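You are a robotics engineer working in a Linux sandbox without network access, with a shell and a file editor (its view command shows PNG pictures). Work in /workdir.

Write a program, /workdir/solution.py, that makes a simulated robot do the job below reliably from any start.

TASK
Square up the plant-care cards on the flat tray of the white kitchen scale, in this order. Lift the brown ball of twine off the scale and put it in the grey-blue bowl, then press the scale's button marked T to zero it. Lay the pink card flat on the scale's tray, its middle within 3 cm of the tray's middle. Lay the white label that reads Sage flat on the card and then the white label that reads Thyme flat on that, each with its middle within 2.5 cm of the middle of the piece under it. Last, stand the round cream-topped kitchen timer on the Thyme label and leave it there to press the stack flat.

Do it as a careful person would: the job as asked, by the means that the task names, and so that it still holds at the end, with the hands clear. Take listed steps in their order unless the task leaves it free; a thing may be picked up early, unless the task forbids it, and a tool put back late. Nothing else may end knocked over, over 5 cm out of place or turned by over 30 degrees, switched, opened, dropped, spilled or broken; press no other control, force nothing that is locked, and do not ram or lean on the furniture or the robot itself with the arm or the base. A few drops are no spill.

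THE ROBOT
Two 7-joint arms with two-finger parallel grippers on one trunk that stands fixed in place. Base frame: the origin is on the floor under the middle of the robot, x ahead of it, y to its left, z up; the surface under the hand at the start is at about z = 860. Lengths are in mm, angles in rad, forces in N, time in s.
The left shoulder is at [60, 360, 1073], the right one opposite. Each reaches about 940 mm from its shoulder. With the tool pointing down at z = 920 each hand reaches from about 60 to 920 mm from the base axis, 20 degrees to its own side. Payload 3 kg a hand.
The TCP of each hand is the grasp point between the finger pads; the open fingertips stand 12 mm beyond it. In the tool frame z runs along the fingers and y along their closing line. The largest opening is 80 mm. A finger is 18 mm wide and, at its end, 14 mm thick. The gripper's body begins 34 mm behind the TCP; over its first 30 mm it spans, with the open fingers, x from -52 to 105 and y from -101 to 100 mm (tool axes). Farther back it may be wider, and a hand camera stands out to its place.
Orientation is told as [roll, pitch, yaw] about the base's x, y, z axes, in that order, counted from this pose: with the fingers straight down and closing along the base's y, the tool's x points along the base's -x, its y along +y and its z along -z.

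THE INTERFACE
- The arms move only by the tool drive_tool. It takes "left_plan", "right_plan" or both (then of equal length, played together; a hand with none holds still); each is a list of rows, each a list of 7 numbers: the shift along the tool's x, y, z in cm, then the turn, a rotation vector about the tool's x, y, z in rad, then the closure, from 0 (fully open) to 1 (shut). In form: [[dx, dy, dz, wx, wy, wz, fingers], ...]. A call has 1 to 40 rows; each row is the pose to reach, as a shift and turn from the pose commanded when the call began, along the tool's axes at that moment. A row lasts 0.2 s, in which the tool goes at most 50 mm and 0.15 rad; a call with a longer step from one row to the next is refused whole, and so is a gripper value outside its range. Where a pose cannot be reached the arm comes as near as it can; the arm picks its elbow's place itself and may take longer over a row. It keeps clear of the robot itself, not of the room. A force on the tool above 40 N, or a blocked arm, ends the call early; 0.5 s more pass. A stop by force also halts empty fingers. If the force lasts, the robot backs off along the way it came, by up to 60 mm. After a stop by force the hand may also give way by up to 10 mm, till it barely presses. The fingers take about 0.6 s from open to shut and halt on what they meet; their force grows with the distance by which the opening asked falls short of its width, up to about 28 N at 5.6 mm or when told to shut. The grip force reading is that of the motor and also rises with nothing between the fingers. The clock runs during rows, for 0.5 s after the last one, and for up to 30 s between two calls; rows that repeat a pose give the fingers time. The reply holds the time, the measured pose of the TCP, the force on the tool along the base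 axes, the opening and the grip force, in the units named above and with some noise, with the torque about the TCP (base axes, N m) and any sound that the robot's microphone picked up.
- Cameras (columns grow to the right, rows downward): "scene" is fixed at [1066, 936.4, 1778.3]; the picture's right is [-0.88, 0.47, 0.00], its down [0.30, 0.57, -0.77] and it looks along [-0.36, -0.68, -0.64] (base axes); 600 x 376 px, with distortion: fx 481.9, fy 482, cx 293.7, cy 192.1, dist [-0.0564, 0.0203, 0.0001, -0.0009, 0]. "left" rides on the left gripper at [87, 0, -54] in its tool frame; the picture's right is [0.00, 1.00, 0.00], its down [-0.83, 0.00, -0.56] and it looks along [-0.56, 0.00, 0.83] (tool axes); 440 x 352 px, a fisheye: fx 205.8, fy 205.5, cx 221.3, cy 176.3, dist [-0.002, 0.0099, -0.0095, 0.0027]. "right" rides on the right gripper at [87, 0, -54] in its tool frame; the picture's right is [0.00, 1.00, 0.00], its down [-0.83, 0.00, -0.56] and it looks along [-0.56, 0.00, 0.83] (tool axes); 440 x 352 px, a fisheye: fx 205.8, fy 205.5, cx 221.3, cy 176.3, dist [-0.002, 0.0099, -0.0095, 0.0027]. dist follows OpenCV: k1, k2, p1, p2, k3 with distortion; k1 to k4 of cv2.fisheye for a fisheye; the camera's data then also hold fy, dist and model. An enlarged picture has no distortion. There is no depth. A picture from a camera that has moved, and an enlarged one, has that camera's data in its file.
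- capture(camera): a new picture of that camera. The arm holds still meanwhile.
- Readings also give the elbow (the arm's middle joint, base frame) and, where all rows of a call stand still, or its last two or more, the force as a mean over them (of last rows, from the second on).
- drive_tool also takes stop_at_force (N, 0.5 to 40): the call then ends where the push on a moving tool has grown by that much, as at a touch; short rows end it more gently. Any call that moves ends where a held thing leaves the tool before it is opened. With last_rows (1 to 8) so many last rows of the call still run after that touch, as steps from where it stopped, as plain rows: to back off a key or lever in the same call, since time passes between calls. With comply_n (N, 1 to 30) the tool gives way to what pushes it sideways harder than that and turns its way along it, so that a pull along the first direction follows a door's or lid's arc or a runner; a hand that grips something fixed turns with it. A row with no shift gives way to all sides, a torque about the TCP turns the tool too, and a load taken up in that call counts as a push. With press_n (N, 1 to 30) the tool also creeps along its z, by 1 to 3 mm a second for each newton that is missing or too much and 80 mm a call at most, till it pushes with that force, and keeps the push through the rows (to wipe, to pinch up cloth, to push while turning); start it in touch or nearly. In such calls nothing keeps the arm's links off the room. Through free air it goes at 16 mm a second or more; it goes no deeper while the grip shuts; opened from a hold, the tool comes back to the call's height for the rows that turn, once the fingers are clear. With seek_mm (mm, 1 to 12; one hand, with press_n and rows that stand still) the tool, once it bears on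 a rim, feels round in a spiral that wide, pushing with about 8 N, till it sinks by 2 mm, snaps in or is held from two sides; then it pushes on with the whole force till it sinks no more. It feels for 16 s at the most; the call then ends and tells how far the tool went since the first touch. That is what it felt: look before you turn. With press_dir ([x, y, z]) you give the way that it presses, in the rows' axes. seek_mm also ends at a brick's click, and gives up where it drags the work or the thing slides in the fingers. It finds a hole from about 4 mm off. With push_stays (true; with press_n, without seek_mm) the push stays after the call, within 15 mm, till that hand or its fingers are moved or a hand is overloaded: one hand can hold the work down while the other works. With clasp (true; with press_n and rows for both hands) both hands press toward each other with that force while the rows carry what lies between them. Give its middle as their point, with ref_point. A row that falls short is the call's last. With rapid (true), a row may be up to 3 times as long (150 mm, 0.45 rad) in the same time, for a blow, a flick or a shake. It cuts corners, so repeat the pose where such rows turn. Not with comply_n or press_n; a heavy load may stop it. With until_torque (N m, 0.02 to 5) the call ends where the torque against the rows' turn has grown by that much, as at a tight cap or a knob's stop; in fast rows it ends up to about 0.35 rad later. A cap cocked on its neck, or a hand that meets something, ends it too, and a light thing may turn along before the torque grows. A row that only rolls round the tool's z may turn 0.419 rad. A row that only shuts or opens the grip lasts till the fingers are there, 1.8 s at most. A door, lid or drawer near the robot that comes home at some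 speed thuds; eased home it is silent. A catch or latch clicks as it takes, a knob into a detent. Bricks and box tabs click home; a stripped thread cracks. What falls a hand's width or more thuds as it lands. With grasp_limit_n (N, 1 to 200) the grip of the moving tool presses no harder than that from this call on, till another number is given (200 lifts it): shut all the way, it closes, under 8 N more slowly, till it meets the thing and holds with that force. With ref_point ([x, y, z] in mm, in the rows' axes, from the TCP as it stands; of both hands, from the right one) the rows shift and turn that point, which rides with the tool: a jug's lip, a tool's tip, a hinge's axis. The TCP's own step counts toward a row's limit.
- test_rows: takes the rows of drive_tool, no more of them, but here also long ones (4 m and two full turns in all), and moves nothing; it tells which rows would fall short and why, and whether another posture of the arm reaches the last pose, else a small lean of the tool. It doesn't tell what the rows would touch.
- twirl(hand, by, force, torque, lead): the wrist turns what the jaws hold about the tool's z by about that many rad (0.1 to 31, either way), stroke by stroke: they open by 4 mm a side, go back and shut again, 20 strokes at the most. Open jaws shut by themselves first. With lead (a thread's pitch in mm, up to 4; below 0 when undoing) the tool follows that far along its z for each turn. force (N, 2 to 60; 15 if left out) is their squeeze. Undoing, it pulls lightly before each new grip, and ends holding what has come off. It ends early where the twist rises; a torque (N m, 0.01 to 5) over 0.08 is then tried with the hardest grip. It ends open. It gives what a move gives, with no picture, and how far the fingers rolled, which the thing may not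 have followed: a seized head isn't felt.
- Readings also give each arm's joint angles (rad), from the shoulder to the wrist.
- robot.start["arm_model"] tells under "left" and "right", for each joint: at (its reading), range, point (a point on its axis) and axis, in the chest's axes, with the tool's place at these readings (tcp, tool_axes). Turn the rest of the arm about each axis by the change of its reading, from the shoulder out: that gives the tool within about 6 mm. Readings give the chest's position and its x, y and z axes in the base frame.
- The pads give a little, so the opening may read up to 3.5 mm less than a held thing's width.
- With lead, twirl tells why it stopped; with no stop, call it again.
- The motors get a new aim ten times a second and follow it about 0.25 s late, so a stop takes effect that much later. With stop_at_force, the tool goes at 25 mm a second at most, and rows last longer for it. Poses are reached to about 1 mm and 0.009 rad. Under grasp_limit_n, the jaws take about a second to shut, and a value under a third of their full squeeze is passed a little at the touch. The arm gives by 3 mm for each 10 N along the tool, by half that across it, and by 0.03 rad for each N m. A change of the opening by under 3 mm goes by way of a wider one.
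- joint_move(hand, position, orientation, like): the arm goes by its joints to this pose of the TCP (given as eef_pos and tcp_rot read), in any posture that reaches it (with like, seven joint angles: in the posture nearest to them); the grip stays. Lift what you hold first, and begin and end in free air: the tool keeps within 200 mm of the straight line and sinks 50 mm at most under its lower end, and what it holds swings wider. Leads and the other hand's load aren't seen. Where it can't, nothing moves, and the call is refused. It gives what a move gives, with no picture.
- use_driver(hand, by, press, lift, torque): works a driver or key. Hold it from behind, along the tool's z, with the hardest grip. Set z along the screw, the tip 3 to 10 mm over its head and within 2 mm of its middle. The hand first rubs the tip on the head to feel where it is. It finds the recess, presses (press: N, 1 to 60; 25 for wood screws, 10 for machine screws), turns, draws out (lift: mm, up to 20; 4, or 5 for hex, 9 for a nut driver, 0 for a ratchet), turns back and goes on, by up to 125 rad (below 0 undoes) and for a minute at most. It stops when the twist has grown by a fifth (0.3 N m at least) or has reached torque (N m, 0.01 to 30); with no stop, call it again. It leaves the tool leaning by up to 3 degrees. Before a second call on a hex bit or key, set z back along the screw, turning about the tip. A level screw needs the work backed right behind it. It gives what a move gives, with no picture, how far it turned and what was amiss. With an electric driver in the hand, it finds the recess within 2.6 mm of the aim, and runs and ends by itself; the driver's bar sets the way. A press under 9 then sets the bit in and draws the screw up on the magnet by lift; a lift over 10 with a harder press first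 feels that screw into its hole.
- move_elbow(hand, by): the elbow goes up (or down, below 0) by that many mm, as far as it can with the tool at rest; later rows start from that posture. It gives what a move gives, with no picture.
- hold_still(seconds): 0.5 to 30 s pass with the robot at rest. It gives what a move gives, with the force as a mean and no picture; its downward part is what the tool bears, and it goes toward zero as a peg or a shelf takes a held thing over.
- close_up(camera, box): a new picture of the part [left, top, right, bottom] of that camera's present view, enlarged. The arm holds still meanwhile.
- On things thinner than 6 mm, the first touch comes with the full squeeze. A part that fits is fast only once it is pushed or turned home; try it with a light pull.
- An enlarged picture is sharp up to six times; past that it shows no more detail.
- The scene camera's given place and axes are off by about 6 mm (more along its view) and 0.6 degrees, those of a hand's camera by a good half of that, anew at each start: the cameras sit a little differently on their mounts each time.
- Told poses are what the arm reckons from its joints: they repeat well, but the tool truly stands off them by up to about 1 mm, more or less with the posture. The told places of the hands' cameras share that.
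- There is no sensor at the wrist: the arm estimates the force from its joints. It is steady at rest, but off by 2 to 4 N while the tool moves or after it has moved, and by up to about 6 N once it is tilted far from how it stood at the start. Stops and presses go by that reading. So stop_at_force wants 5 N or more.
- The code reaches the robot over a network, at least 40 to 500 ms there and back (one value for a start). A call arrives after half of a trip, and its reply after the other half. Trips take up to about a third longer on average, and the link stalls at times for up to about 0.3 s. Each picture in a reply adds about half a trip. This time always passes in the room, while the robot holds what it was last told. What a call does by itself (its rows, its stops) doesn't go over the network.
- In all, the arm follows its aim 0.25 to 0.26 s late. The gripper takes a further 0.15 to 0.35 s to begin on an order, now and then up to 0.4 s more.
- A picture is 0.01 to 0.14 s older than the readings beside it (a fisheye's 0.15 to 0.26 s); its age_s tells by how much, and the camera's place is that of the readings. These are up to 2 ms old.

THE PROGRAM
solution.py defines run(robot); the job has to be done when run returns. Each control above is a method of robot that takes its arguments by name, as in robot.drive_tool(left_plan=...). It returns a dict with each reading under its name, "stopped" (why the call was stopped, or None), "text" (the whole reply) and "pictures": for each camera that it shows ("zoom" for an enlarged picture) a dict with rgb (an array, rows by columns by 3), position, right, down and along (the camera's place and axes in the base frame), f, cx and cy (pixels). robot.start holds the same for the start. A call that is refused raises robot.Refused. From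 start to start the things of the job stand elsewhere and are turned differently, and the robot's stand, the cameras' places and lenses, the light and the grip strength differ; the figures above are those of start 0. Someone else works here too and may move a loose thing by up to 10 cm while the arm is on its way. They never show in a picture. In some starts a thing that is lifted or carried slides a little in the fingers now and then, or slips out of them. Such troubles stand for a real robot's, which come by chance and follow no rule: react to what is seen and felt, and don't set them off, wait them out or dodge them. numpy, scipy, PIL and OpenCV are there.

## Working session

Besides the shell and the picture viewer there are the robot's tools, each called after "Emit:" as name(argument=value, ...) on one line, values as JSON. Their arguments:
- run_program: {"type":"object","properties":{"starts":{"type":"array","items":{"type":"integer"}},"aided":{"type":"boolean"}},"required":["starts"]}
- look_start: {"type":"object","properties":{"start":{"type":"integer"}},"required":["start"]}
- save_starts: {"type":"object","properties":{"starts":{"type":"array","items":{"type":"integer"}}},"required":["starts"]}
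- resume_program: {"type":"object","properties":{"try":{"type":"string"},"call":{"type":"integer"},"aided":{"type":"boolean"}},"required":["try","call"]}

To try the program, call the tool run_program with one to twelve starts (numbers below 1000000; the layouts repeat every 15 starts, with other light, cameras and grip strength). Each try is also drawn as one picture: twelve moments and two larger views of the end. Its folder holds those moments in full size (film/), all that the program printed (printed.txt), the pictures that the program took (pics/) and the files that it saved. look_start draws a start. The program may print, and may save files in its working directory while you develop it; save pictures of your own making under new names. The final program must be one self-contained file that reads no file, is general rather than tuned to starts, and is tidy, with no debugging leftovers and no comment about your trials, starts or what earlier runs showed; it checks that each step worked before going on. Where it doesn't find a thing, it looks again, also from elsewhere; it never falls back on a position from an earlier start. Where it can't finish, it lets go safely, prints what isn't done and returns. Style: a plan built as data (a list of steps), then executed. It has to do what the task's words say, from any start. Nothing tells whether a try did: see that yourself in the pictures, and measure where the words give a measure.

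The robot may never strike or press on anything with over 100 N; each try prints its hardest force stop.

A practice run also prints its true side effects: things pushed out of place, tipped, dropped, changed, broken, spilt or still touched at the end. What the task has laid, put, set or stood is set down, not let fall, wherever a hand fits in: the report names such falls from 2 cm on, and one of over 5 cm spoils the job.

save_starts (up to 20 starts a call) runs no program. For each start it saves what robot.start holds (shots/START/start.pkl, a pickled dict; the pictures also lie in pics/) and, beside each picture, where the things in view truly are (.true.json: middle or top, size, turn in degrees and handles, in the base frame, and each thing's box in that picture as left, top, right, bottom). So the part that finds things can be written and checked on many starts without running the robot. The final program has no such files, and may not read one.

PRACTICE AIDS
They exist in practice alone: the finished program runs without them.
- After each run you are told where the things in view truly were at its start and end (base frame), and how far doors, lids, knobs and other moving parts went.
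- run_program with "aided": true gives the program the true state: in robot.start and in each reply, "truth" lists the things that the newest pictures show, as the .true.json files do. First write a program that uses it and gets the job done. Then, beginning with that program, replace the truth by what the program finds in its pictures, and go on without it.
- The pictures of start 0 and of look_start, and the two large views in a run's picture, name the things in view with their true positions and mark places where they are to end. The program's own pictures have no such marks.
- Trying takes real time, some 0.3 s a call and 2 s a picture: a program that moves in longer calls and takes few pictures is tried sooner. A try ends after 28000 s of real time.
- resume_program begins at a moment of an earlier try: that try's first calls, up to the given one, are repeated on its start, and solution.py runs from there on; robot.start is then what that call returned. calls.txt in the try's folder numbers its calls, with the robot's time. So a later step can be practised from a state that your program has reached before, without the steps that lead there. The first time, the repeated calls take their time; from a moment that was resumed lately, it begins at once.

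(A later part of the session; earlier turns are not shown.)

Emit:
run_program(starts=[5,1,2,3,4,6])

```text
start 5: the program ran to its end; ended at 424 s after 201 calls; force stops 0; side effects: none; picture: runs/012_start5/film.png
truly, at the start (base frame, mm): ball of twine middle [660.0, -60.0, 913.0], turned -90.0 degrees; soaking bowl middle [696.0, 177.0, 890.0], turned 16.0 degrees; kitchen scale tare button middle [554.0, -115.0, 879.0], slid to -0.0 (shut 0.0, open 2.0); index card middle [583.0, -267.0, 861.0], turned 0.0 degrees; kitchen scale pan top [658.0, -60.0, 878.0], turned -90.0 degrees; sage plant label middle [560.0, 121.0, 861.0], turned 0.0 degrees; thyme plant label middle [642.0, 455.0, 861.0], turned 0.0 degrees; kitchen timer middle [709.0, -266.0, 877.0], turned 146.0 degrees; dial middle [709.0, -266.0, 908.0], turned to 0.0 degrees (shut 0.0, open 355.0); kitchen scale middle [640.0, -60.0, 869.0], turned -90.0 degrees; mini pumpkin middle [910.0, -190.0, 893.0], turned -27.0 degrees; mini pumpkin middle [861.0, -360.0, 893.0], turned -166.0 degrees
truly, at the end (base frame, mm): ball of twine middle [685.0, 180.0, 899.0], turned -71.0 degrees; soaking bowl middle [696.0, 177.0, 890.0], turned 16.0 degrees; kitchen scale tare button middle [554.0, -115.0, 879.0], slid to -0.0 (shut 0.0, open 2.0); index card middle [652.0, -60.0, 879.0], turned 0.0 degrees; kitchen scale pan top [658.0, -60.0, 878.0], turned -90.0 degrees; sage plant label middle [653.0, -58.0, 880.0], turned -90.0 degrees; thyme plant label middle [654.0, -58.0, 882.0], turned -90.0 degrees; kitchen timer middle [666.0, -59.0, 900.0], turned 143.0 degrees; dial middle [666.0, -59.0, 931.0], turned to 0.0 degrees (shut 0.0, open 355.0); mini pumpkin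 middle [861.0, -360.0, 893.0], turned -166.0 degrees; kitchen scale middle [640.0, -60.0, 869.0], turned -90.0 degrees
truly, parts that move: kitchen scale tare button slides from 0 (shut) to 2 (open) mm: -0 at the start, -0 to 1.5 on the way, -0 at the end; dial turns from 0 (shut) to 355 (open) degrees: 0 at the start, 0 to 0 on the way, 0 at the end; wire vine sprig turns from 0 (shut) to 80 (open) degrees: 0 at the start, 0 to 0 on the way, 0 at the end; wire vine sprig turns from 0 (shut) to 80 (open) degrees: 0 at the start, 0 to 0 on the way, 0 at the end; wire vine sprig turns from 0 (shut) to 80 (open) degrees: 0 at the start, 0 to 0 on the way, 0 at the end; wire vine sprig turns from 0 (shut) to 80 (open) degrees: 0 at the start, 0 to 0 on the way, 0 at the end; wire vine sprig turns from 0 (shut) to 80 (open) degrees: 0 at the start, 0 to 0 on the way, 0 at the end; wire vine sprig turns from 0 (shut) to 80 (open) degrees: 0 at the start, 0 to 0 on the way, 0 at the end
While trying to stand the timer on the Thyme label: the timer slipped out of the fingers

start 1: the program ran to its end; ended at 443 s after 181 calls; force stops 0; side effects: none; picture: runs/012_start1/film.png
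truly, at the start (base frame, mm): ball of twine middle [710.0, -10.0, 913.0], turned -90.0 degrees; soaking bowl middle [799.0, 206.0, 890.0], turned 106.0 degrees; kitchen scale tare button middle [604.0, -65.0, 879.0], slid to -0.0 (shut 0.0, open 2.0); index card middle [699.0, -213.0, 861.0], turned 0.0 degrees; kitchen scale pan top [708.0, -10.0, 878.0], turned -90.0 degrees; sage plant label middle [624.0, 252.0, 861.0], turned 0.0 degrees; thyme plant label middle [679.0, 410.0, 861.0], turned 0.0 degrees; kitchen timer middle [808.0, -243.0, 877.0], turned -126.0 degrees; kitchen scale middle [690.0, -10.0, 869.0], turned -90.0 degrees; dial middle [808.0, -243.0, 908.0], turned to 0.0 degrees (shut 0.0, open 355.0); mini pumpkin middle [911.0, -310.0, 893.0], turned -166.0 degrees
truly, at the end (base frame, mm): ball of twine middle [790.0, 210.0, 899.0], turned -73.0 degrees; soaking bowl middle [799.0, 206.0, 890.0], turned 106.0 degrees; kitchen scale tare button middle [604.0, -65.0, 879.0], slid to -0.0 (shut 0.0, open 2.0); index card middle [706.0, -10.0, 879.0], turned 0.0 degrees; kitchen scale pan top [708.0, -10.0, 878.0], turned -90.0 degrees; sage plant label middle [706.0, -8.0, 880.0], turned -90.0 degrees; thyme plant label middle [709.0, -8.0, 882.0], turned -90.0 degrees; kitchen timer middle [724.0, -8.0, 900.0], turned -126.0 degrees
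truly, parts that move: kitchen scale tare button slides from 0 (shut) to 2 (open) mm: -0 at the start, -0 to 1.5 on the way, -0 at the end; dial turns from 0 (shut) to 355 (open) degrees: 0 at the start, 0 to 0 on the way, 0 at the end; wire vine sprig turns from 0 (shut) to 80 (open) degrees: 0 at the start, 0 to 0 on the way, 0 at the end; wire vine sprig turns from 0 (shut) to 80 (open) degrees: 0 at the start, 0 to 0 on the way, 0 at the end; wire vine sprig turns from 0 (shut) to 80 (open) degrees: 0 at the start, 0 to 0 on the way, 0 at the end; wire vine sprig turns from 0 (shut) to 80 (open) degrees: 0 at the start, 0 to 0 on the way, 0 at the end; wire vine sprig turns from 0 (shut) to 80 (open) degrees: 0 at the start, 0 to 0 on the way, 0 at the end; wire vine sprig turns from 0 (shut) to 80 (open) degrees: 0 at the start, 0 to 0 on the way, 0 at the end

start 2: the program ran to its end; ended at 419 s after 182 calls; force stops 0; side effects: none; picture: runs/012_start2/film.png
truly, at the start (base frame, mm): ball of twine middle [710.0, -10.0, 913.0], turned -90.0 degrees; soaking bowl middle [787.0, 211.0, 890.0], turned 67.0 degrees; kitchen scale tare button middle [604.0, -65.0, 879.0], slid to -0.0 (shut 0.0, open 2.0); index card middle [615.0, -264.0, 861.0], turned 0.0 degrees; kitchen scale pan top [708.0, -10.0, 878.0], turned -90.0 degrees; sage plant label middle [602.0, 251.0, 861.0], turned 0.0 degrees; thyme plant label middle [657.0, 429.0, 861.0], turned 0.0 degrees; kitchen timer middle [718.0, -145.0, 877.0], turned 173.0 degrees; dial middle [718.0, -145.0, 908.0], turned to 0.0 degrees (shut 0.0, open 355.0); kitchen scale middle [690.0, -10.0, 869.0], turned -90.0 degrees
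truly, at the end (base frame, mm): ball of twine middle [778.0, 215.0, 899.0], turned -73.0 degrees; soaking bowl middle [787.0, 211.0, 890.0], turned 66.0 degrees; kitchen scale tare button middle [604.0, -65.0, 879.0], slid to -0.0 (shut 0.0, open 2.0); index card middle [706.0, -11.0, 879.0], turned 0.0 degrees; kitchen scale pan top [708.0, -10.0, 878.0], turned -90.0 degrees; sage plant label middle [706.0, -9.0, 880.0], turned -91.0 degrees; thyme plant label middle [705.0, -8.0, 882.0], turned -90.0 degrees; kitchen timer middle [718.0, -8.0, 900.0], turned 173.0 degrees
truly, parts that move: kitchen scale tare button slides from 0 (shut) to 2 (open) mm: -0 at the start, -0 to 2 on the way, -0 at the end; dial turns from 0 (shut) to 355 (open) degrees: 0 at the start, 0 to 0.1 on the way, 0.1 at the end; wire vine sprig turns from 0 (shut) to 80 (open) degrees: 0 at the start, 0 to 0 on the way, 0 at the end; wire vine sprig turns from 0 (shut) to 80 (open) degrees: 0 at the start, 0 to 0 on the way, 0 at the end; wire vine sprig turns from 0 (shut) to 80 (open) degrees: 0 at the start, 0 to 0 on the way, 0 at the end; wire vine sprig turns from 0 (shut) to 80 (open) degrees: 0 at the start, 0 to 0 on the way, 0 at the end; wire vine sprig turns from 0 (shut) to 80 (open) degrees: 0 at the start, 0 to 0 on the way, 0 at the end; wire vine sprig turns from 0 (shut) to 80 (open) degrees: 0 at the start, 0 to 0 on the way, 0 at the end

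start 3: the program ran to its end; ended at 457 s after 191 calls; force stops 0; side effects: none; picture: runs/012_start3/film.png
truly, at the start (base frame, mm): ball of twine middle [710.0, -60.0, 913.0], turned -90.0 degrees; soaking bowl middle [799.0, 162.0, 890.0], turned 169.0 degrees; kitchen scale tare button middle [604.0, -115.0, 879.0], slid to -0.0 (shut 0.0, open 2.0); index card middle [633.0, -314.0, 861.0], turned 0.0 degrees; kitchen scale pan top [708.0, -60.0, 878.0], turned -90.0 degrees; sage plant label middle [624.0, 109.0, 861.0], turned 0.0 degrees; thyme plant label middle [676.0, 427.0, 861.0], turned 0.0 degrees; kitchen timer middle [787.0, -213.0, 877.0], turned 92.0 degrees; kitchen scale middle [690.0, -60.0, 869.0], turned -90.0 degrees; dial middle [787.0, -213.0, 908.0], turned to 0.0 degrees (shut 0.0, open 355.0)
truly, at the end (base frame, mm): ball of twine middle [790.0, 165.0, 899.0], turned -72.0 degrees; soaking bowl middle [799.0, 162.0, 890.0], turned 169.0 degrees; kitchen scale tare button middle [604.0, -115.0, 879.0], slid to -0.0 (shut 0.0, open 2.0); index card middle [700.0, -59.0, 879.0], turned -1.0 degrees; kitchen scale pan top [708.0, -60.0, 878.0], turned -90.0 degrees; sage plant label middle [700.0, -57.0, 880.0], turned -91.0 degrees; thyme plant label middle [699.0, -57.0, 882.0], turned -91.0 degrees; kitchen timer middle [713.0, -57.0, 900.0], turned 92.0 degrees; dial middle [713.0, -57.0, 931.0], turned to 0.0 degrees (shut 0.0, open 355.0); kitchen scale middle [690.0, -60.0, 869.0], turned -90.0 degrees
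truly, parts that move: kitchen scale tare button slides from 0 (shut) to 2 (open) mm: -0 at the start, -0 to 1.5 on the way, -0 at the end; dial turns from 0 (shut) to 355 (open) degrees: 0 at the start, 0 to 0 on the way, 0 at the end; wire vine sprig turns from 0 (shut) to 80 (open) degrees: 0 at the start, 0 to 0 on the way, 0 at the end; wire vine sprig turns from 0 (shut) to 80 (open) degrees: 0 at the start, 0 to 0 on the way, 0 at the end; wire vine sprig turns from 0 (shut) to 80 (open) degrees: 0 at the start, 0 to 0 on the way, 0 at the end; wire vine sprig turns from 0 (shut) to 80 (open) degrees: 0 at the start, 0 to 0 on the way, 0 at the end; wire vine sprig turns from 0 (shut) to 80 (open) degrees: 0 at the start, 0 to 0 on the way, 0 at the end; wire vine sprig turns from 0 (shut) to 80 (open) degrees: 0 at the start, 0 to 0 on the way, 0 at the end
While trying to lay the Sage label on the card: the fingers missed the Sage label

start 4: the program ran to its end; ended at 423 s after 186 calls; force stops 0; side effects: none; picture: runs/012_start4/film.png
truly, at the start (base frame, mm): ball of twine middle [710.0, -110.0, 913.0], turned -90.0 degrees; soaking bowl middle [802.0, 122.0, 890.0], turned 1.0 degrees; kitchen scale tare button middle [604.0, -165.0, 879.0], slid to -0.0 (shut 0.0, open 2.0); index card middle [669.0, -347.0, 861.0], turned 0.0 degrees; kitchen scale pan top [708.0, -110.0, 878.0], turned -90.0 degrees; sage plant label middle [656.0, 98.0, 861.0], turned 0.0 degrees; thyme plant label middle [631.0, 424.0, 861.0], turned 0.0 degrees; kitchen timer middle [758.0, -244.0, 877.0], turned 11.0 degrees; kitchen scale middle [690.0, -110.0, 869.0], turned -90.0 degrees; dial middle [758.0, -244.0, 908.0], turned to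 0.0 degrees (shut 0.0, open 355.0)
truly, at the end (base frame, mm): ball of twine middle [789.0, 127.0, 899.0], turned -72.0 degrees; soaking bowl middle [802.0, 122.0, 890.0], turned 1.0 degrees; kitchen scale tare button middle [604.0, -165.0, 879.0], slid to -0.0 (shut 0.0, open 2.0); index card middle [709.0, -112.0, 879.0], turned 2.0 degrees; kitchen scale pan top [708.0, -110.0, 878.0], turned -90.0 degrees; sage plant label middle [710.0, -113.0, 880.0], turned 80.0 degrees; thyme plant label middle [711.0, -113.0, 882.0], turned 80.0 degrees; kitchen timer middle [702.0, -112.0, 900.0], turned 10.0 degrees; dial middle [702.0, -112.0, 931.0], turned to 0.0 degrees (shut 0.0, open 355.0); kitchen scale middle [690.0, -110.0, 869.0], turned -90.0 degrees
truly, parts that move: kitchen scale tare button slides from 0 (shut) to 2 (open) mm: -0 at the start, -0 to 1.5 on the way, -0 at the end; dial turns from 0 (shut) to 355 (open) degrees: 0 at the start, 0 to 0 on the way, 0 at the end; wire vine sprig turns from 0 (shut) to 80 (open) degrees: 0 at the start, 0 to 0 on the way, 0 at the end; wire vine sprig turns from 0 (shut) to 80 (open) degrees: 0 at the start, 0 to 0 on the way, 0 at the end; wire vine sprig turns from 0 (shut) to 80 (open) degrees: 0 at the start, 0 to 0 on the way, 0 at the end; wire vine sprig turns from 0 (shut) to 80 (open) degrees: 0 at the start, 0 to 0 on the way, 0 at the end; wire vine sprig turns from 0 (shut) to 80 (open) degrees: 0 at the start, 0 to 0 on the way, 0 at the end; wire vine sprig turns from 0 (shut) to 80 (open) degrees: 0 at the start, 0 to 0 on the way, 0 at the end

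start 6: the program ran to its end; ended at 375 s after 171 calls; force stops 0; side effects: none; picture: runs/012_start6/film.png
truly, at the start (base frame, mm): ball of twine middle [660.0, -60.0, 913.0], turned -90.0 degrees; soaking bowl middle [777.0, 158.0, 890.0], turned -8.0 degrees; kitchen scale tare button middle [554.0, -115.0, 879.0], slid to -0.0 (shut 0.0, open 2.0); index card middle [617.0, -260.0, 861.0], turned 0.0 degrees; kitchen scale pan top [658.0, -60.0, 878.0], turned -90.0 degrees; sage plant label middle [565.0, 198.0, 861.0], turned 0.0 degrees; thyme plant label middle [711.0, 375.0, 861.0], turned 0.0 degrees; kitchen timer middle [742.0, -310.0, 877.0], turned 46.0 degrees; dial middle [742.0, -310.0, 908.0], turned to 0.0 degrees (shut 0.0, open 355.0); kitchen scale middle [640.0, -60.0, 869.0], turned -90.0 degrees; mini pumpkin middle [910.0, -190.0, 893.0], turned -27.0 degrees; mini pumpkin middle [861.0, -360.0, 893.0], turned -166.0 degrees
truly, at the end (base frame, mm): ball of twine middle [767.0, 163.0, 899.0], turned -71.0 degrees; soaking bowl middle [777.0, 158.0, 890.0], turned -8.0 degrees; kitchen scale tare button middle [554.0, -115.0, 879.0], slid to -0.0 (shut 0.0, open 2.0); index card middle [652.0, -59.0, 879.0], turned -1.0 degrees; kitchen scale pan top [658.0, -60.0, 878.0], turned -90.0 degrees; sage plant label middle [652.0, -59.0, 880.0], turned 89.0 degrees; thyme plant label middle [653.0, -59.0, 882.0], turned 90.0 degrees; kitchen timer middle [643.0, -57.0, 900.0], turned 47.0 degrees; dial middle [643.0, -57.0, 931.0], turned to 0.0 degrees (shut 0.0, open 355.0); mini pumpkin middle [861.0, -360.0, 893.0], turned -166.0 degrees; kitchen scale middle [640.0, -60.0, 869.0], turned -90.0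 degrees
truly, parts that move: kitchen scale tare button slides from 0 (shut) to 2 (open) mm: -0 at the start, -0 to 1.5 on the way, -0 at the end; dial turns from 0 (shut) to 355 (open) degrees: 0 at the start, 0 to 0 on the way, 0 at the end; wire vine sprig turns from 0 (shut) to 80 (open) degrees: 0 at the start, 0 to 0 on the way, 0 at the end; wire vine sprig turns from 0 (shut) to 80 (open) degrees: 0 at the start, 0 to 0 on the way, 0 at the end; wire vine sprig turns from 0 (shut) to 80 (open) degrees: 0 at the start, 0 to 0 on the way, 0 at the end; wire vine sprig turns from 0 (shut) to 80 (open) degrees: 0 at the start, 0 to 0 on the way, 0 at the end; wire vine sprig turns from 0 (shut) to 80 (open) degrees: 0 at the start, 0 to 0 on the way, 0 at the end; wire vine sprig turns from 0 (shut) to 80 (open) degrees: 0 at the start, 0 to 0 on the way, 0 at the end
```

```bash
cd /workdir; tail -qn1 runs/012_*/log.txt
```

```text
real 751 cpu 47
real 689 cpu 47
real 747 cpu 47
real 715 cpu 47
real 732 cpu 50
real 647 cpu 49
```

```bash
cd /workdir && ls && ls runs | tail -20 && cat runs/012_start3/log.txt | head -150
```

```text
dev
pics
runs
shots
solution.py
src
start0
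007_start0
008_start0
009_start15
009_start16
009_start17
009_start18
009_start19
009_start20
009_start21
009_start22
010_start0
010_start5
010_start8
011_start5
012_start1
012_start2
012_start3
012_start4
012_start5
012_start6
    survey [array([-0.7, -1. , -0.4, -1.5, -4.6, -2.8]), array([ 0.6,  0.7,  1.3, -1.4,  2.2, -0.9])] cpu 0.9
    inspect scale lead (689.2,-60.4) yaw -0.0 base 860 s 1.36 -> (690.2,-57.9) yaw 0.1 base 860 s 0.99 t 62.3 cpu 0.6
    inspect timer lead (788.4,-211.4) yaw 0.0 base 860 s 5.69 -> (787.6,-211.2) yaw 0.0 base 860 s 1.00 t 68.2 cpu 0.1
    inspect bowl lead (793.4,160.7) yaw 0.0 base 860 s 2.12 -> (801.3,162.5) yaw 0.0 base 860 s 0.88 t 78.7 cpu 0.1
Done: look over the table
    inspect ball lead (710.1,-59.3) yaw 0.0 base 878 s 5.33 -> (710.6,-59.1) yaw 0.0 base 878 s 0.94 t 84.6 cpu 0.1
    grip ball gap 72.9 f 41.8 at [710.9 -59.1 919.9] t 95.7 cpu 0.0
    bowl under ball (801.1,162.6) yaw 0.0 base 860 s 0.56
    touch exp 906.0 at [790.2 166.2 906.2] gap 72.9 t 114.2 cpu 0.0
    inspect ball lead (789.7,165.6) yaw 0.0 base 864 s 0.00 -> (790.2,166.6) yaw 0.0 base 864 s 0.94 t 119.8 cpu 0.1
Done: put the ball of twine in the bowl
    inspect scale lead (690.2,-57.9) yaw 0.1 base 860 s 0.99 -> (690.0,-58.1) yaw 0.1 base 860 s 0.99 t 128.3 cpu 0.6
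    drive right t 138.5 [ 604.4 -113.4  891.9] goal [ 604.5 -113.6  887.3] ang 0.004 gap 0.0 F [ 2.6 -1.   3.1] stopped in row 16 (right hand): the force on the tool changed by as much as was asked; the commanded pose now lies on the row's line, as far along as  ['heard: click']
Done: press T to zero the scale
    inspect card lead (633.3,-313.1) yaw -0.0 base 860 s 8.92 -> (634.2,-312.4) yaw 0.0 base 860 s 1.00 t 153.6 cpu 0.2
    table_edge (569.5,-185.2) yaw -0.3 base 860 s 0.22 cpu 0.6
    inspect card lead (634.2,-312.4) yaw 0.0 base 860 s 1.00 -> (634.3,-312.6) yaw -0.0 base 860 s 1.00 t 162.5 cpu 0.2
    touch exp 873.3 at [ 672.5 -312.4  874.1] gap 30.0 t 170.9 cpu 0.0
    stroke (array([ 672.3, -312.8]), array([ 626.3, -312.6]), 860.0, 0, 0.0) F [ 1.2 -2.  -0.7] cpu 0.0
    inspect card lead (602.1,-312.5) yaw -0.0 base 860 s 0.00 -> (600.0,-312.3) yaw 0.1 base 860 s 1.00 t 177.1 cpu 0.2
    swing [ 495.2 -294.4  950.3] [0.99, 0.05, -0.46, 2.83, -2.14, 1.41, 1.36] cpu 0.0
    grip card gap 0.9 f 42.8 at [ 549.6 -295.2  860.9] t 194.1 cpu 0.0
    swing [498.3 -34.  995. ] [0.7, 0.08, -0.06, 2.17, 0.0, 0.88, 0.64] cpu 0.0
    inspect card lead (604.3,-51.5) yaw 0.1 base 878 s 0.00 -> (604.1,-50.9) yaw -0.6 base 878 s 1.00 t 215.9 cpu 0.2
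    touch exp 893.4 at [598.9 -49.7 894.2] gap 29.7 t 225.0 cpu 0.0
    stroke (array([594.1, -50.2]), array([713.8, -58.4]), 878.0, np.float64(-0.06859068526554819), 0.3) F [-0.7 -1.2 -0.6] cpu 0.0
    inspect card lead (687.9,-56.7) yaw -0.6 base 878 s 0.00 -> (700.1,-57.1) yaw -1.1 base 878 s 1.00 t 234.4 cpu 0.2
    inspect card lead (700.1,-57.1) yaw -1.1 base 878 s 1.00 -> (700.3,-57.3) yaw -1.0 base 878 s 1.00 t 237.2 cpu 0.2
Done: lay the card on the tray
    inspect Sage lead (625.1,109.1) yaw 90.1 base 860 s 9.41 -> (625.5,109.8) yaw 90.0 base 860 s 1.00 t 258.3 cpu 0.3
    label_grip (Pose(xy=array([700.3, -57.3]), yaw=np.float64(-0.018260230353643214), base=860.0, score=0.0), ((33.5, 21.0), -1.5707963267948966, 38.0)) cpu 0.0
    touch exp 872.3 at [604.4 142.8 872.7] gap 56.1 t 267.4 cpu 0.0
   ! grip Trouble('the fingers missed the Sage label')
While trying to lay the Sage label on the card: the fingers missed the Sage label
    inspect Sage lead (625.5,109.8) yaw 90.0 base 860 s 1.00 -> None t 282.2 cpu 0.2
    inspect Sage lead (674.5,150.4) yaw 89.2 base 860 s 10.00 -> (674.3,150.7) yaw 89.2 base 860 s 1.00 t 286.0 cpu 0.2
    inspect card lead (700.3,-57.3) yaw -1.0 base 878 s 1.00 -> (700.2,-57.1) yaw -1.0 base 878 s 1.00 t 294.5 cpu 0.2
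    inspect Sage lead (674.3,150.7) yaw 89.2 base 860 s 1.00 -> (674.4,150.7) yaw 89.2 base 860 s 1.00 t 303.0 cpu 0.2
    label_grip (Pose(xy=array([700.2, -57.1]), yaw=np.float64(-0.01822105687551412), base=860.0, score=0.0), ((33.5, 21.0), -1.5707963267948966, 38.0)) cpu 0.0
    touch exp 872.3 at [653.5 184.4 872.6] gap 55.8 t 314.1 cpu 0.0
    grip Sage label gap 37.5 f 10.0 at [653.8 184.3 873.2] t 320.1 cpu 0.0
    label_way [([653.8, 184.5, 908.3]), ([647.3, 184.5, 908.3]), ([647.3, 184.5, 908.3]), ([647.3,  92.5, 908.3]), ([647.3,  92.5, 908.3]), ([734.1, -36.7, 908.3])] cpu 0.0
    touch exp 891.3 at [734.1 -36.5 891.6] gap 37.5 t 337.7 cpu 0.0
    inspect Sage lead (700.2,-57.1) yaw -1.0 base 878 s 0.00 -> (701.8,-56.2) yaw 358.8 base 878 s 1.00 t 346.2 cpu 0.2
Done: lay the Sage label on the card
    inspect Thyme lead (625.1,109.1) yaw 90.1 base 860 s 9.41 -> None t 350.2 cpu 0.2
    inspect Thyme lead (676.9,428.2) yaw 89.9 base 860 s 7.10 -> (676.7,428.4) yaw 89.9 base 860 s 1.00 t 355.5 cpu 0.2
    label_grip (Pose(xy=array([701.8, -56.2]), yaw=np.float64(6.262038265521511), base=860.0, score=0.0), ((0.0, 0.0), 3.141592653589793, 12.0)) cpu 0.0
    touch exp 872.3 at [677.1 428.9 872.5] gap 30.3 t 367.4 cpu 0.0
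    grip Thyme label gap 11.4 f 10.6 at [676.7 428.2 873. ] t 373.6 cpu 0.0
    label_way [([676.7, 428.4, 908.3]), ([667.3, 428.4, 908.3]), ([667.3, 428.4, 908.3]), ([667.3,  92.5, 908.3]), ([667.3,  92.5, 908.3]), ([701.8, -56.2, 908.3])] cpu 0.0
    touch exp 893.3 at [701.6 -56.4 893.6] gap 11.4 t 397.9 cpu 0.0
    inspect Thyme lead (701.8,-56.2) yaw -361.2 base 878 s 0.00 -> (703.3,-56.8) yaw 358.8 base 878 s 0.96 t 409.1 cpu 0.2
Done: lay the Thyme label on the Sage label
    inspect timer lead (787.6,-211.2) yaw 0.0 base 860 s 1.00 -> (787.5,-211.2) yaw 0.0 base 860 s 1.00 t 418.4 cpu 0.1
    grip timer gap 60.9 f 42.1 at [ 787.6 -211.8  894.6] t 428.5 cpu 0.0
    touch exp 917.0 at [713.4 -57.1 917.5] gap 60.9 t 445.6 cpu 0.0
    inspect timer lead (713.3,-57.0) yaw 0.0 base 878 s 0.00 -> (716.4,-53.9) yaw 0.0 base 878 s 0.93 t 451.4 cpu 0.1
Done: stand the timer on the Thyme label
real 747 cpu 47
```

```bash
cd /workdir && cat src/e_job.py
```

```text
# ---------------------------------------------------------------- the job

OVERHANG = 35.0
PINCH_YAW, PINCH_INSET = -0.45, 19.0
PINCH_POSTURE = (1.0, 0.55, -0.45, 2.55, -2.3, 1.33, 1.6)
BUTTON_BERTH = 7.0
# Ways to hold a label: the place on it, the hand's yaw against its own, and the width there.
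LABEL_GRIPS = [((along, 0.0), turn, STEM_WIDTH) for along in (0.0, -20.0) for turn in (np.pi, 0.0)] + [
    ((33.5, 21.0), -np.pi / 2, HEAD_DEPTH), ((33.5, -21.0), np.pi / 2, HEAD_DEPTH)]
LABEL_CARRY = TRAY + FINGERTIP + 18
STACK_TOP = {"card": TRAY + CARD_THICK, "Sage": TRAY + CARD_THICK + LABEL_THICK,
             "Thyme": TRAY + CARD_THICK + 2 * LABEL_THICK}


class Job(Scene):
    """The actions that the plan is made of, and their checks."""

    def __init__(self, robot):
        super().__init__(robot)
        self.zeroed = False
        self.edge = None
        self.attempt = 0

    def take_stock(self):
        self.survey()
        for name in ("scale", "timer", "bowl"):
            self.find(name)

    def has_stock(self):
        return "bowl" in self.known

    def take_round(self, name, radius, grip_height):
        """Grips a round thing from above, from another side at each new attempt."""
        pose, arm = self.known[name], self.take(THINGS[name].hand)
        position = level(pose.xy, pose.base + grip_height)
        turn = (0, 0, 0.6, -0.6)[self.attempt % 4]
        axes = arm.pointing(position, position + 60 * UP) @ Rotation.from_rotvec(turn * UP).as_matrix()
        arm.preset(80)
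        arm.travel(position - 55 * axes[:, 2], axes)
        arm.settle(position - 55 * axes[:, 2], axes)
        arm.move(position, axes, step=5, stop_at_force=9)
        arm.grip(name, 2 * radius - 12, 2 * radius + 5)
        return axes

    def ball_to_bowl(self):
        if self.attempt:
            self.find("bowl")
            self.find("ball")
        arm, bowl, grip_height = self.take("left"), self.known["bowl"], 42
        axes = self.take_round("ball", BALL_RADIUS, grip_height)
        height = TABLE + BOWL_HEIGHT + grip_height + 14
        above = level(bowl.xy - 12 * heading(arm.azimuth(bowl.xy)), height)
        arm.carry([(level(arm.position[:2], height), axes), (above, arm.pointing(above))])
        seen = refine(arm.view(), SHAPES["bowl"], bowl)
        if seen.score < 0.3 or apart(seen.xy, bowl.xy) > 10:
            raise Trouble("the bowl is no longer where it was")
        self.known["ball"] = Pose(above[:2], base=BOWL_FLOOR)
        arm.touch(BOWL_FLOOR + grip_height, sooner=22)
        arm.release(80)
        arm.move(arm.position - 70 * arm.axes[:, 2], step=15)

    def ball_in_bowl(self):
        ball = self.find("ball")
        return apart(ball.xy, self.known["bowl"].xy) < BOWL_RADIUS - 25

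    def press_tare(self):
        button = self.find("scale").to_base(BUTTON)
        arm = self.take("right")
        above = level(button, TRAY + FINGERTIP + 12)
        arm.preset(0)
        arm.travel(above + 15 * UP, facing())
        arm.move(above, facing())
        arm.feel(TRAY + FINGERTIP - 3, force=8)
        self.zeroed = "click" in arm.reply["text"]
        arm.move(above + 30 * UP, step=12)

    def is_zeroed(self):
        return self.zeroed

    def stroke(self, start, end, base, yaw, pitch):
        """Slides the card along under two fingertips that press lightly on it."""
        arm, axes = self.take("right"), facing(yaw, pitch)
        height = base + CARD_THICK + FINGERTIP * np.cos(pitch) + 9 * np.sin(pitch)
        back = FINGERTIP * np.sin(pitch) * heading(yaw)
        arm.preset(30)
        arm.travel(level(start + back, height + 25), axes)
        arm.settle(level(start + back, height + 25), axes)
        arm.touch(height)
        height = arm.position[2]
        pressed = level(start + back, height - 2), axes
        slid = level(end + back, height - 2), axes
        poses = between(arm.pose, pressed, 1) + [pressed] + between(pressed, slid, 6) + [slid]
        arm.drive(poses + between(slid, (slid[0] + 20 * UP, axes), 7))
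        if arm.reply["stopped"]:
            raise Trouble("the fingers stuck on the card")

    def overhang(self, card):
        corners = card.to_base([(CARD_LENGTH / 2, 0), (-CARD_LENGTH / 2, 0)])
        return -self.edge.to_local(corners)[:, 0].min()

    def draw_card_to_edge(self):
        """Drags the card until its near end juts out over the table's edge."""
        card = self.known["card"]
        if self.edge is None:
            self.edge = self.table_edge((card.xy[1] + self.known["scale"].xy[1]) / 2)
            card = self.find("card")
        inward = heading(self.edge.yaw)
        for _ in range(8):
            missing = OVERHANG - self.overhang(card)
            if missing < 4:
                return
            ways = [(yaw, card.xy + along * inward) for along in (38, 15, -10, -35)
                    for yaw in (0, 0.4, -0.4, 0.8, -0.8, 1.57)]
            length = min(missing + min(0.25 * missing, 9), 130)
            yaw, start = max(ways, key=lambda way: min(12, *(
                self.clearance(way[1] - share * length * inward, way[0]) for share in (0, 0.3, 0.6, 1))))
            length = min(length, self.edge.to_local(start)[0] - 35)
            self.stroke(start, start - length * inward, TABLE, yaw, 0.0)
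            self.known["card"] = Pose(card.xy - 0.7 * length * inward, card.yaw)
            card = self.find("card")
        raise Trouble("the card does not come to the table's edge")

    def lift_card_onto_scale(self):
        """Pinches the jutting end with a level hand and lays the card on the scale's front."""
        arm, card, scale = self.take("right"), self.known["card"], self.known["scale"]
        along = np.r_[heading(self.edge.yaw + PINCH_YAW), 0]
        aside = np.cross(along, UP)
        axes = np.c_[aside, np.cross(along, aside), along]
        depth, side = self.edge.to_local(card.xy)
        pinch = level(self.edge.to_base([-PINCH_INSET, side + 17]), TABLE + CARD_THICK / 2)
        shift = self.edge.to_local(scale.to_base([-SCALE_LENGTH / 2, BUTTON_BERTH]))[1] - side
        laid = level(self.edge.to_base([3 - PINCH_INSET, side + 17 + shift]), TRAY + 1.5)
        back = np.r_[-55 * heading(self.edge.yaw), 0]
        posture = arm.reading("joint angles")
        arm.preset(30)
        arm.travel(pinch + back / 2 + 140 * UP, facing())
        arm.swing(pinch + back + 90 * UP, axes, PINCH_POSTURE)
        try:
            arm.move(pinch + back, axes)
            arm.settle(pinch + back, axes)
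            arm.move(pinch, axes, step=5, stop_at_force=10)
            arm.settle(pinch, axes)
            arm.grip("card", 0.35, 3)
            arm.carry([(level(place[:2], TRAY + 10), axes) for place in (pinch, laid)])
            arm.move(laid, axes, step=3)
            self.known["card"] = Pose(card.xy + (laid - pinch)[:2], card.yaw, TRAY)
        finally:
            arm.release(8)
            arm.move(arm.position + back, step=8)
            arm.move(level(arm.position[:2], CLEAR))
            arm.swing(arm.position + 20 * UP, facing(), posture)

    def centre_card(self):
        """Strokes the card, which lies on the scale, to the middle of the tray."""
        arm, card, scale = self.take("right"), self.known["card"], self.known["scale"]
        goal = scale.to_base(TRAY_MIDDLE)
        for _ in range(6):
            way = goal - card.xy
            distance = np.linalg.norm(way)
            if distance < 9:
                return
            way /= distance
            yaw = np.arctan2(way[1], way[0])
            start = next(card.xy - behind * way for behind in (40, 30, 20, 10, 0)
                         if self.on_scale(card.xy - behind * way, -14) or not behind)
            length = min(1.25 * distance, 120)
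            pitch = 0.3
            while arm.overreach(level(start + length * way, TRAY + 14), facing(yaw, pitch)) > 0:
                length -= 3
            self.stroke(start, start + length * way, TRAY, yaw, pitch)
            self.known["card"] = Pose(card.xy + 0.7 * length * way, card.yaw, TRAY)
            card = self.find("card")

    def card_to_tray(self):
        if self.known["card"].base == TABLE:
            self.draw_card_to_edge()
            self.lift_card_onto_scale()
            if self.find("card").base == TABLE:
                raise Trouble("the card did not stay on the scale")
        self.centre_card()

    def card_on_tray(self):
        card = self.find("card")
        return card.base == TRAY and apart(card.xy, self.known["scale"].to_base(TRAY_MIDDLE)) < 20

    def label_grip(self, label, goals):
        """The hold on a label, and its goal, that best clear its neighbours and suit the arm."""
        arm = self.arms["left"]

        def cost(choice):
            goal, (place, turn, _) = choice
            ends = [(pose.to_base(place), pose.yaw + turn) for pose in (label, goal)]
            yaws = [arm.nearest_yaw(yaw, xy) for xy, yaw in ends]
            askew = [abs(wrap(got - yaw)) for got, (_, yaw) in zip(yaws, ends)]
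            beyond = [arm.overreach(level(xy, LABEL_CARRY), facing()) - 4 for xy, _ in ends]
            return round(5 * max(0, 10 - self.clearance(*ends[0])) + 5 * max(0, *beyond)
                         + 1000 * askew[0] + 100 * askew[1] + 10 * max(0, abs(yaws[1] - yaws[0]) - 2))

        return min(((goal, grip) for goal in goals for grip in LABEL_GRIPS), key=cost)

    def label_way(self, start, end, outline):
        """Hand poses, as x, y and yaw, that carry a label low round the bowl; else over it."""
        bowl = self.known["bowl"].xy

        def gap(way):
            poses = np.concatenate([np.linspace(a, b, 15) for a, b in zip(way, way[1:])])
            return min(np.linalg.norm(Pose(pose[:2], pose[2]).to_base(outline) - bowl, axis=1).min()
                       for pose in poses) - BOWL_RADIUS

        ways = [[start, end]]
        for lane in bowl[0] - BOWL_RADIUS - np.arange(30, 111, 10):
            if lane > self.edge.xy[0]:
                ways += [[start, np.r_[min(lane, start[0]), start[1:]],
                          np.r_[lane, min(start[1], bowl[1] - past), start[2]], end] for past in (0, 70, 140)]
        enough = min(15, gap([start, start]) - 1)
        way = next((way for way in ways if gap(way) > enough), None)
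        height = LABEL_CARRY if way else CLEAR
        poses = np.concatenate([np.linspace(a, b, 2 + int(abs(b[2] - a[2]) / 2))
                                for a, b in zip(way or ways[0], (way or ways[0])[1:])])
        return [(level(pose[:2], height), facing(pose[2])) for pose in poses]

    def lay_label(self, name, under):
        if self.attempt:
            self.recheck(under)
            self.find(name)
        arm, label, below = self.take("left"), self.known[name], self.known[under]
        yaws = wrap(below.yaw, np.pi) + np.array([np.pi, 0]) if under == "card" else [below.yaw]
        goal, (place, turn, width) = self.label_grip(label, [Pose(below.xy, yaw) for yaw in yaws])
        start = np.r_[label.to_base(place), arm.nearest_yaw(label.yaw + turn, label.xy)]
        position, axes = level(start[:2], label.base + FINGERTIP), facing(start[2])
        arm.preset(width + 18)
        arm.travel(position + 25 * UP, axes)
        arm.settle(position + 25 * UP, axes)
        arm.touch(position[2], sooner=7)
        position[2] = arm.position[2] + 0.3
        arm.move(position + 3 * UP, axes)
        arm.move(position, axes, step=2)
        arm.grip(name + " label", width - 5, width + 3, force=12)

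        yaw = arm.nearest_yaw(goal.yaw + turn, goal.to_base(place))
        goal = Pose(goal.xy, yaw - turn, TRAY)
        end = np.r_[goal.to_base(place), yaw]
        outline = np.r_[turned(SHAPES["label"].outline[0] - place, -turn), circle(width / 2 + 20, 16)[0]]
        arm.carry(self.label_way(start, end, outline))
        arm.settle(level(end[:2], LABEL_CARRY), facing(yaw))
        self.known[name] = goal
        arm.touch(STACK_TOP[under] + FINGERTIP, sooner=9)
        arm.move(arm.position + 0.7 * UP)
        arm.release(width + 10)
        arm.move(arm.position + 30 * UP, step=8)

    def label_on(self, name, under):
        label = self.find(name)
        return label.base == TRAY and apart(label.xy, self.known[under].xy) < 17

    def timer_place(self):
        return self.known["Thyme"].to_base([10, 0])

    def stand_timer(self):
        if self.attempt:
            self.recheck("Thyme")
            self.find("timer")
        arm, grip_height, top = self.take("right"), 34, STACK_TOP["Thyme"]
        axes = self.take_round("timer", TIMER_RADIUS, grip_height)
        way = np.linspace(arm.position[:2], self.timer_place(), 10)
        # High enough for the timer to fall clear of the fingers, should it slip.
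        lifts = [(top if self.on_scale(xy, TIMER_RADIUS + 15) else TABLE) + TIMER_HEIGHT + FINGERTIP + 5
                 for xy in way]
        arm.carry([(level(xy, lift), axes) for xy, lift in zip(way, lifts)])
        arm.settle(level(way[-1], lifts[-1]), axes)
        self.known["timer"] = Pose(way[-1], base=TRAY)
        arm.touch(top + grip_height, sooner=22)
        arm.release(80)
        arm.move(arm.position - 60 * axes[:, 2], step=12)

    def timer_stands(self):
        timer = self.find("timer")
        return timer.base == TRAY and apart(timer.xy, self.timer_place()) < 14

    def let_go(self):
        """Puts back whatever the hands hold and lifts them clear."""
        for arm in self.arms.values():
            if arm.load:
                with suppress(Trouble):
                    arm.put_back()
            if arm.position[2] < CLEAR - 1:
                if arm.closure == 1:
                    arm.release(min(80, arm.reading("finger_gap") + 14))
                arm.drive(between(arm.pose, (level(arm.position[:2], CLEAR), arm.axes), 12))

    def stand_clear(self):
        for arm in self.arms.values():
            self.park(arm)


# ---------------------------------------------------------------- the plan

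@dataclass
class Step:
    words: str
    action: Callable
    check: Callable
    things: tuple = ()


PLAN = [
    Step("look over the table", Job.take_stock, Job.has_stock),
    Step("put the ball of twine in the bowl", Job.ball_to_bowl, Job.ball_in_bowl),
    Step("press T to zero the scale", Job.press_tare, Job.is_zeroed),
    Step("lay the card on the tray", Job.card_to_tray, Job.card_on_tray),
    Step("lay the Sage label on the card", Job.lay_label, Job.label_on, ("Sage", "card")),
    Step("lay the Thyme label on the Sage label", Job.lay_label, Job.label_on, ("Thyme", "Sage")),
    Step("stand the timer on the Thyme label", Job.stand_timer, Job.timer_stands),
]
ATTEMPTS = 6


def carry_out(job, step):
    """Acts until the step's check holds; each check is also a fresh look for the action."""
    for job.attempt in range(ATTEMPTS + 1):
        try:
            if step.check(job, *step.things):
                return True
            if job.attempt < ATTEMPTS:
                step.action(job, *step.things)
        except (Trouble, job.robot.Refused) as trouble:
            print(f"While trying to {step.words}: {trouble}")
            job.let_go()
    return False


def run(robot):
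    job = Job(robot)
    left_over = list(PLAN)
    try:
        while left_over and carry_out(job, left_over[0]):
            print("Done:", left_over.pop(0).words)
    except (Lost, robot.Refused) as reason:
        print("Giving up:", reason)
    with suppress(Trouble, robot.Refused):
        job.let_go()
        job.stand_clear()
    if left_over:
        print("Not done:", "; ".join(step.words for step in left_over))
```

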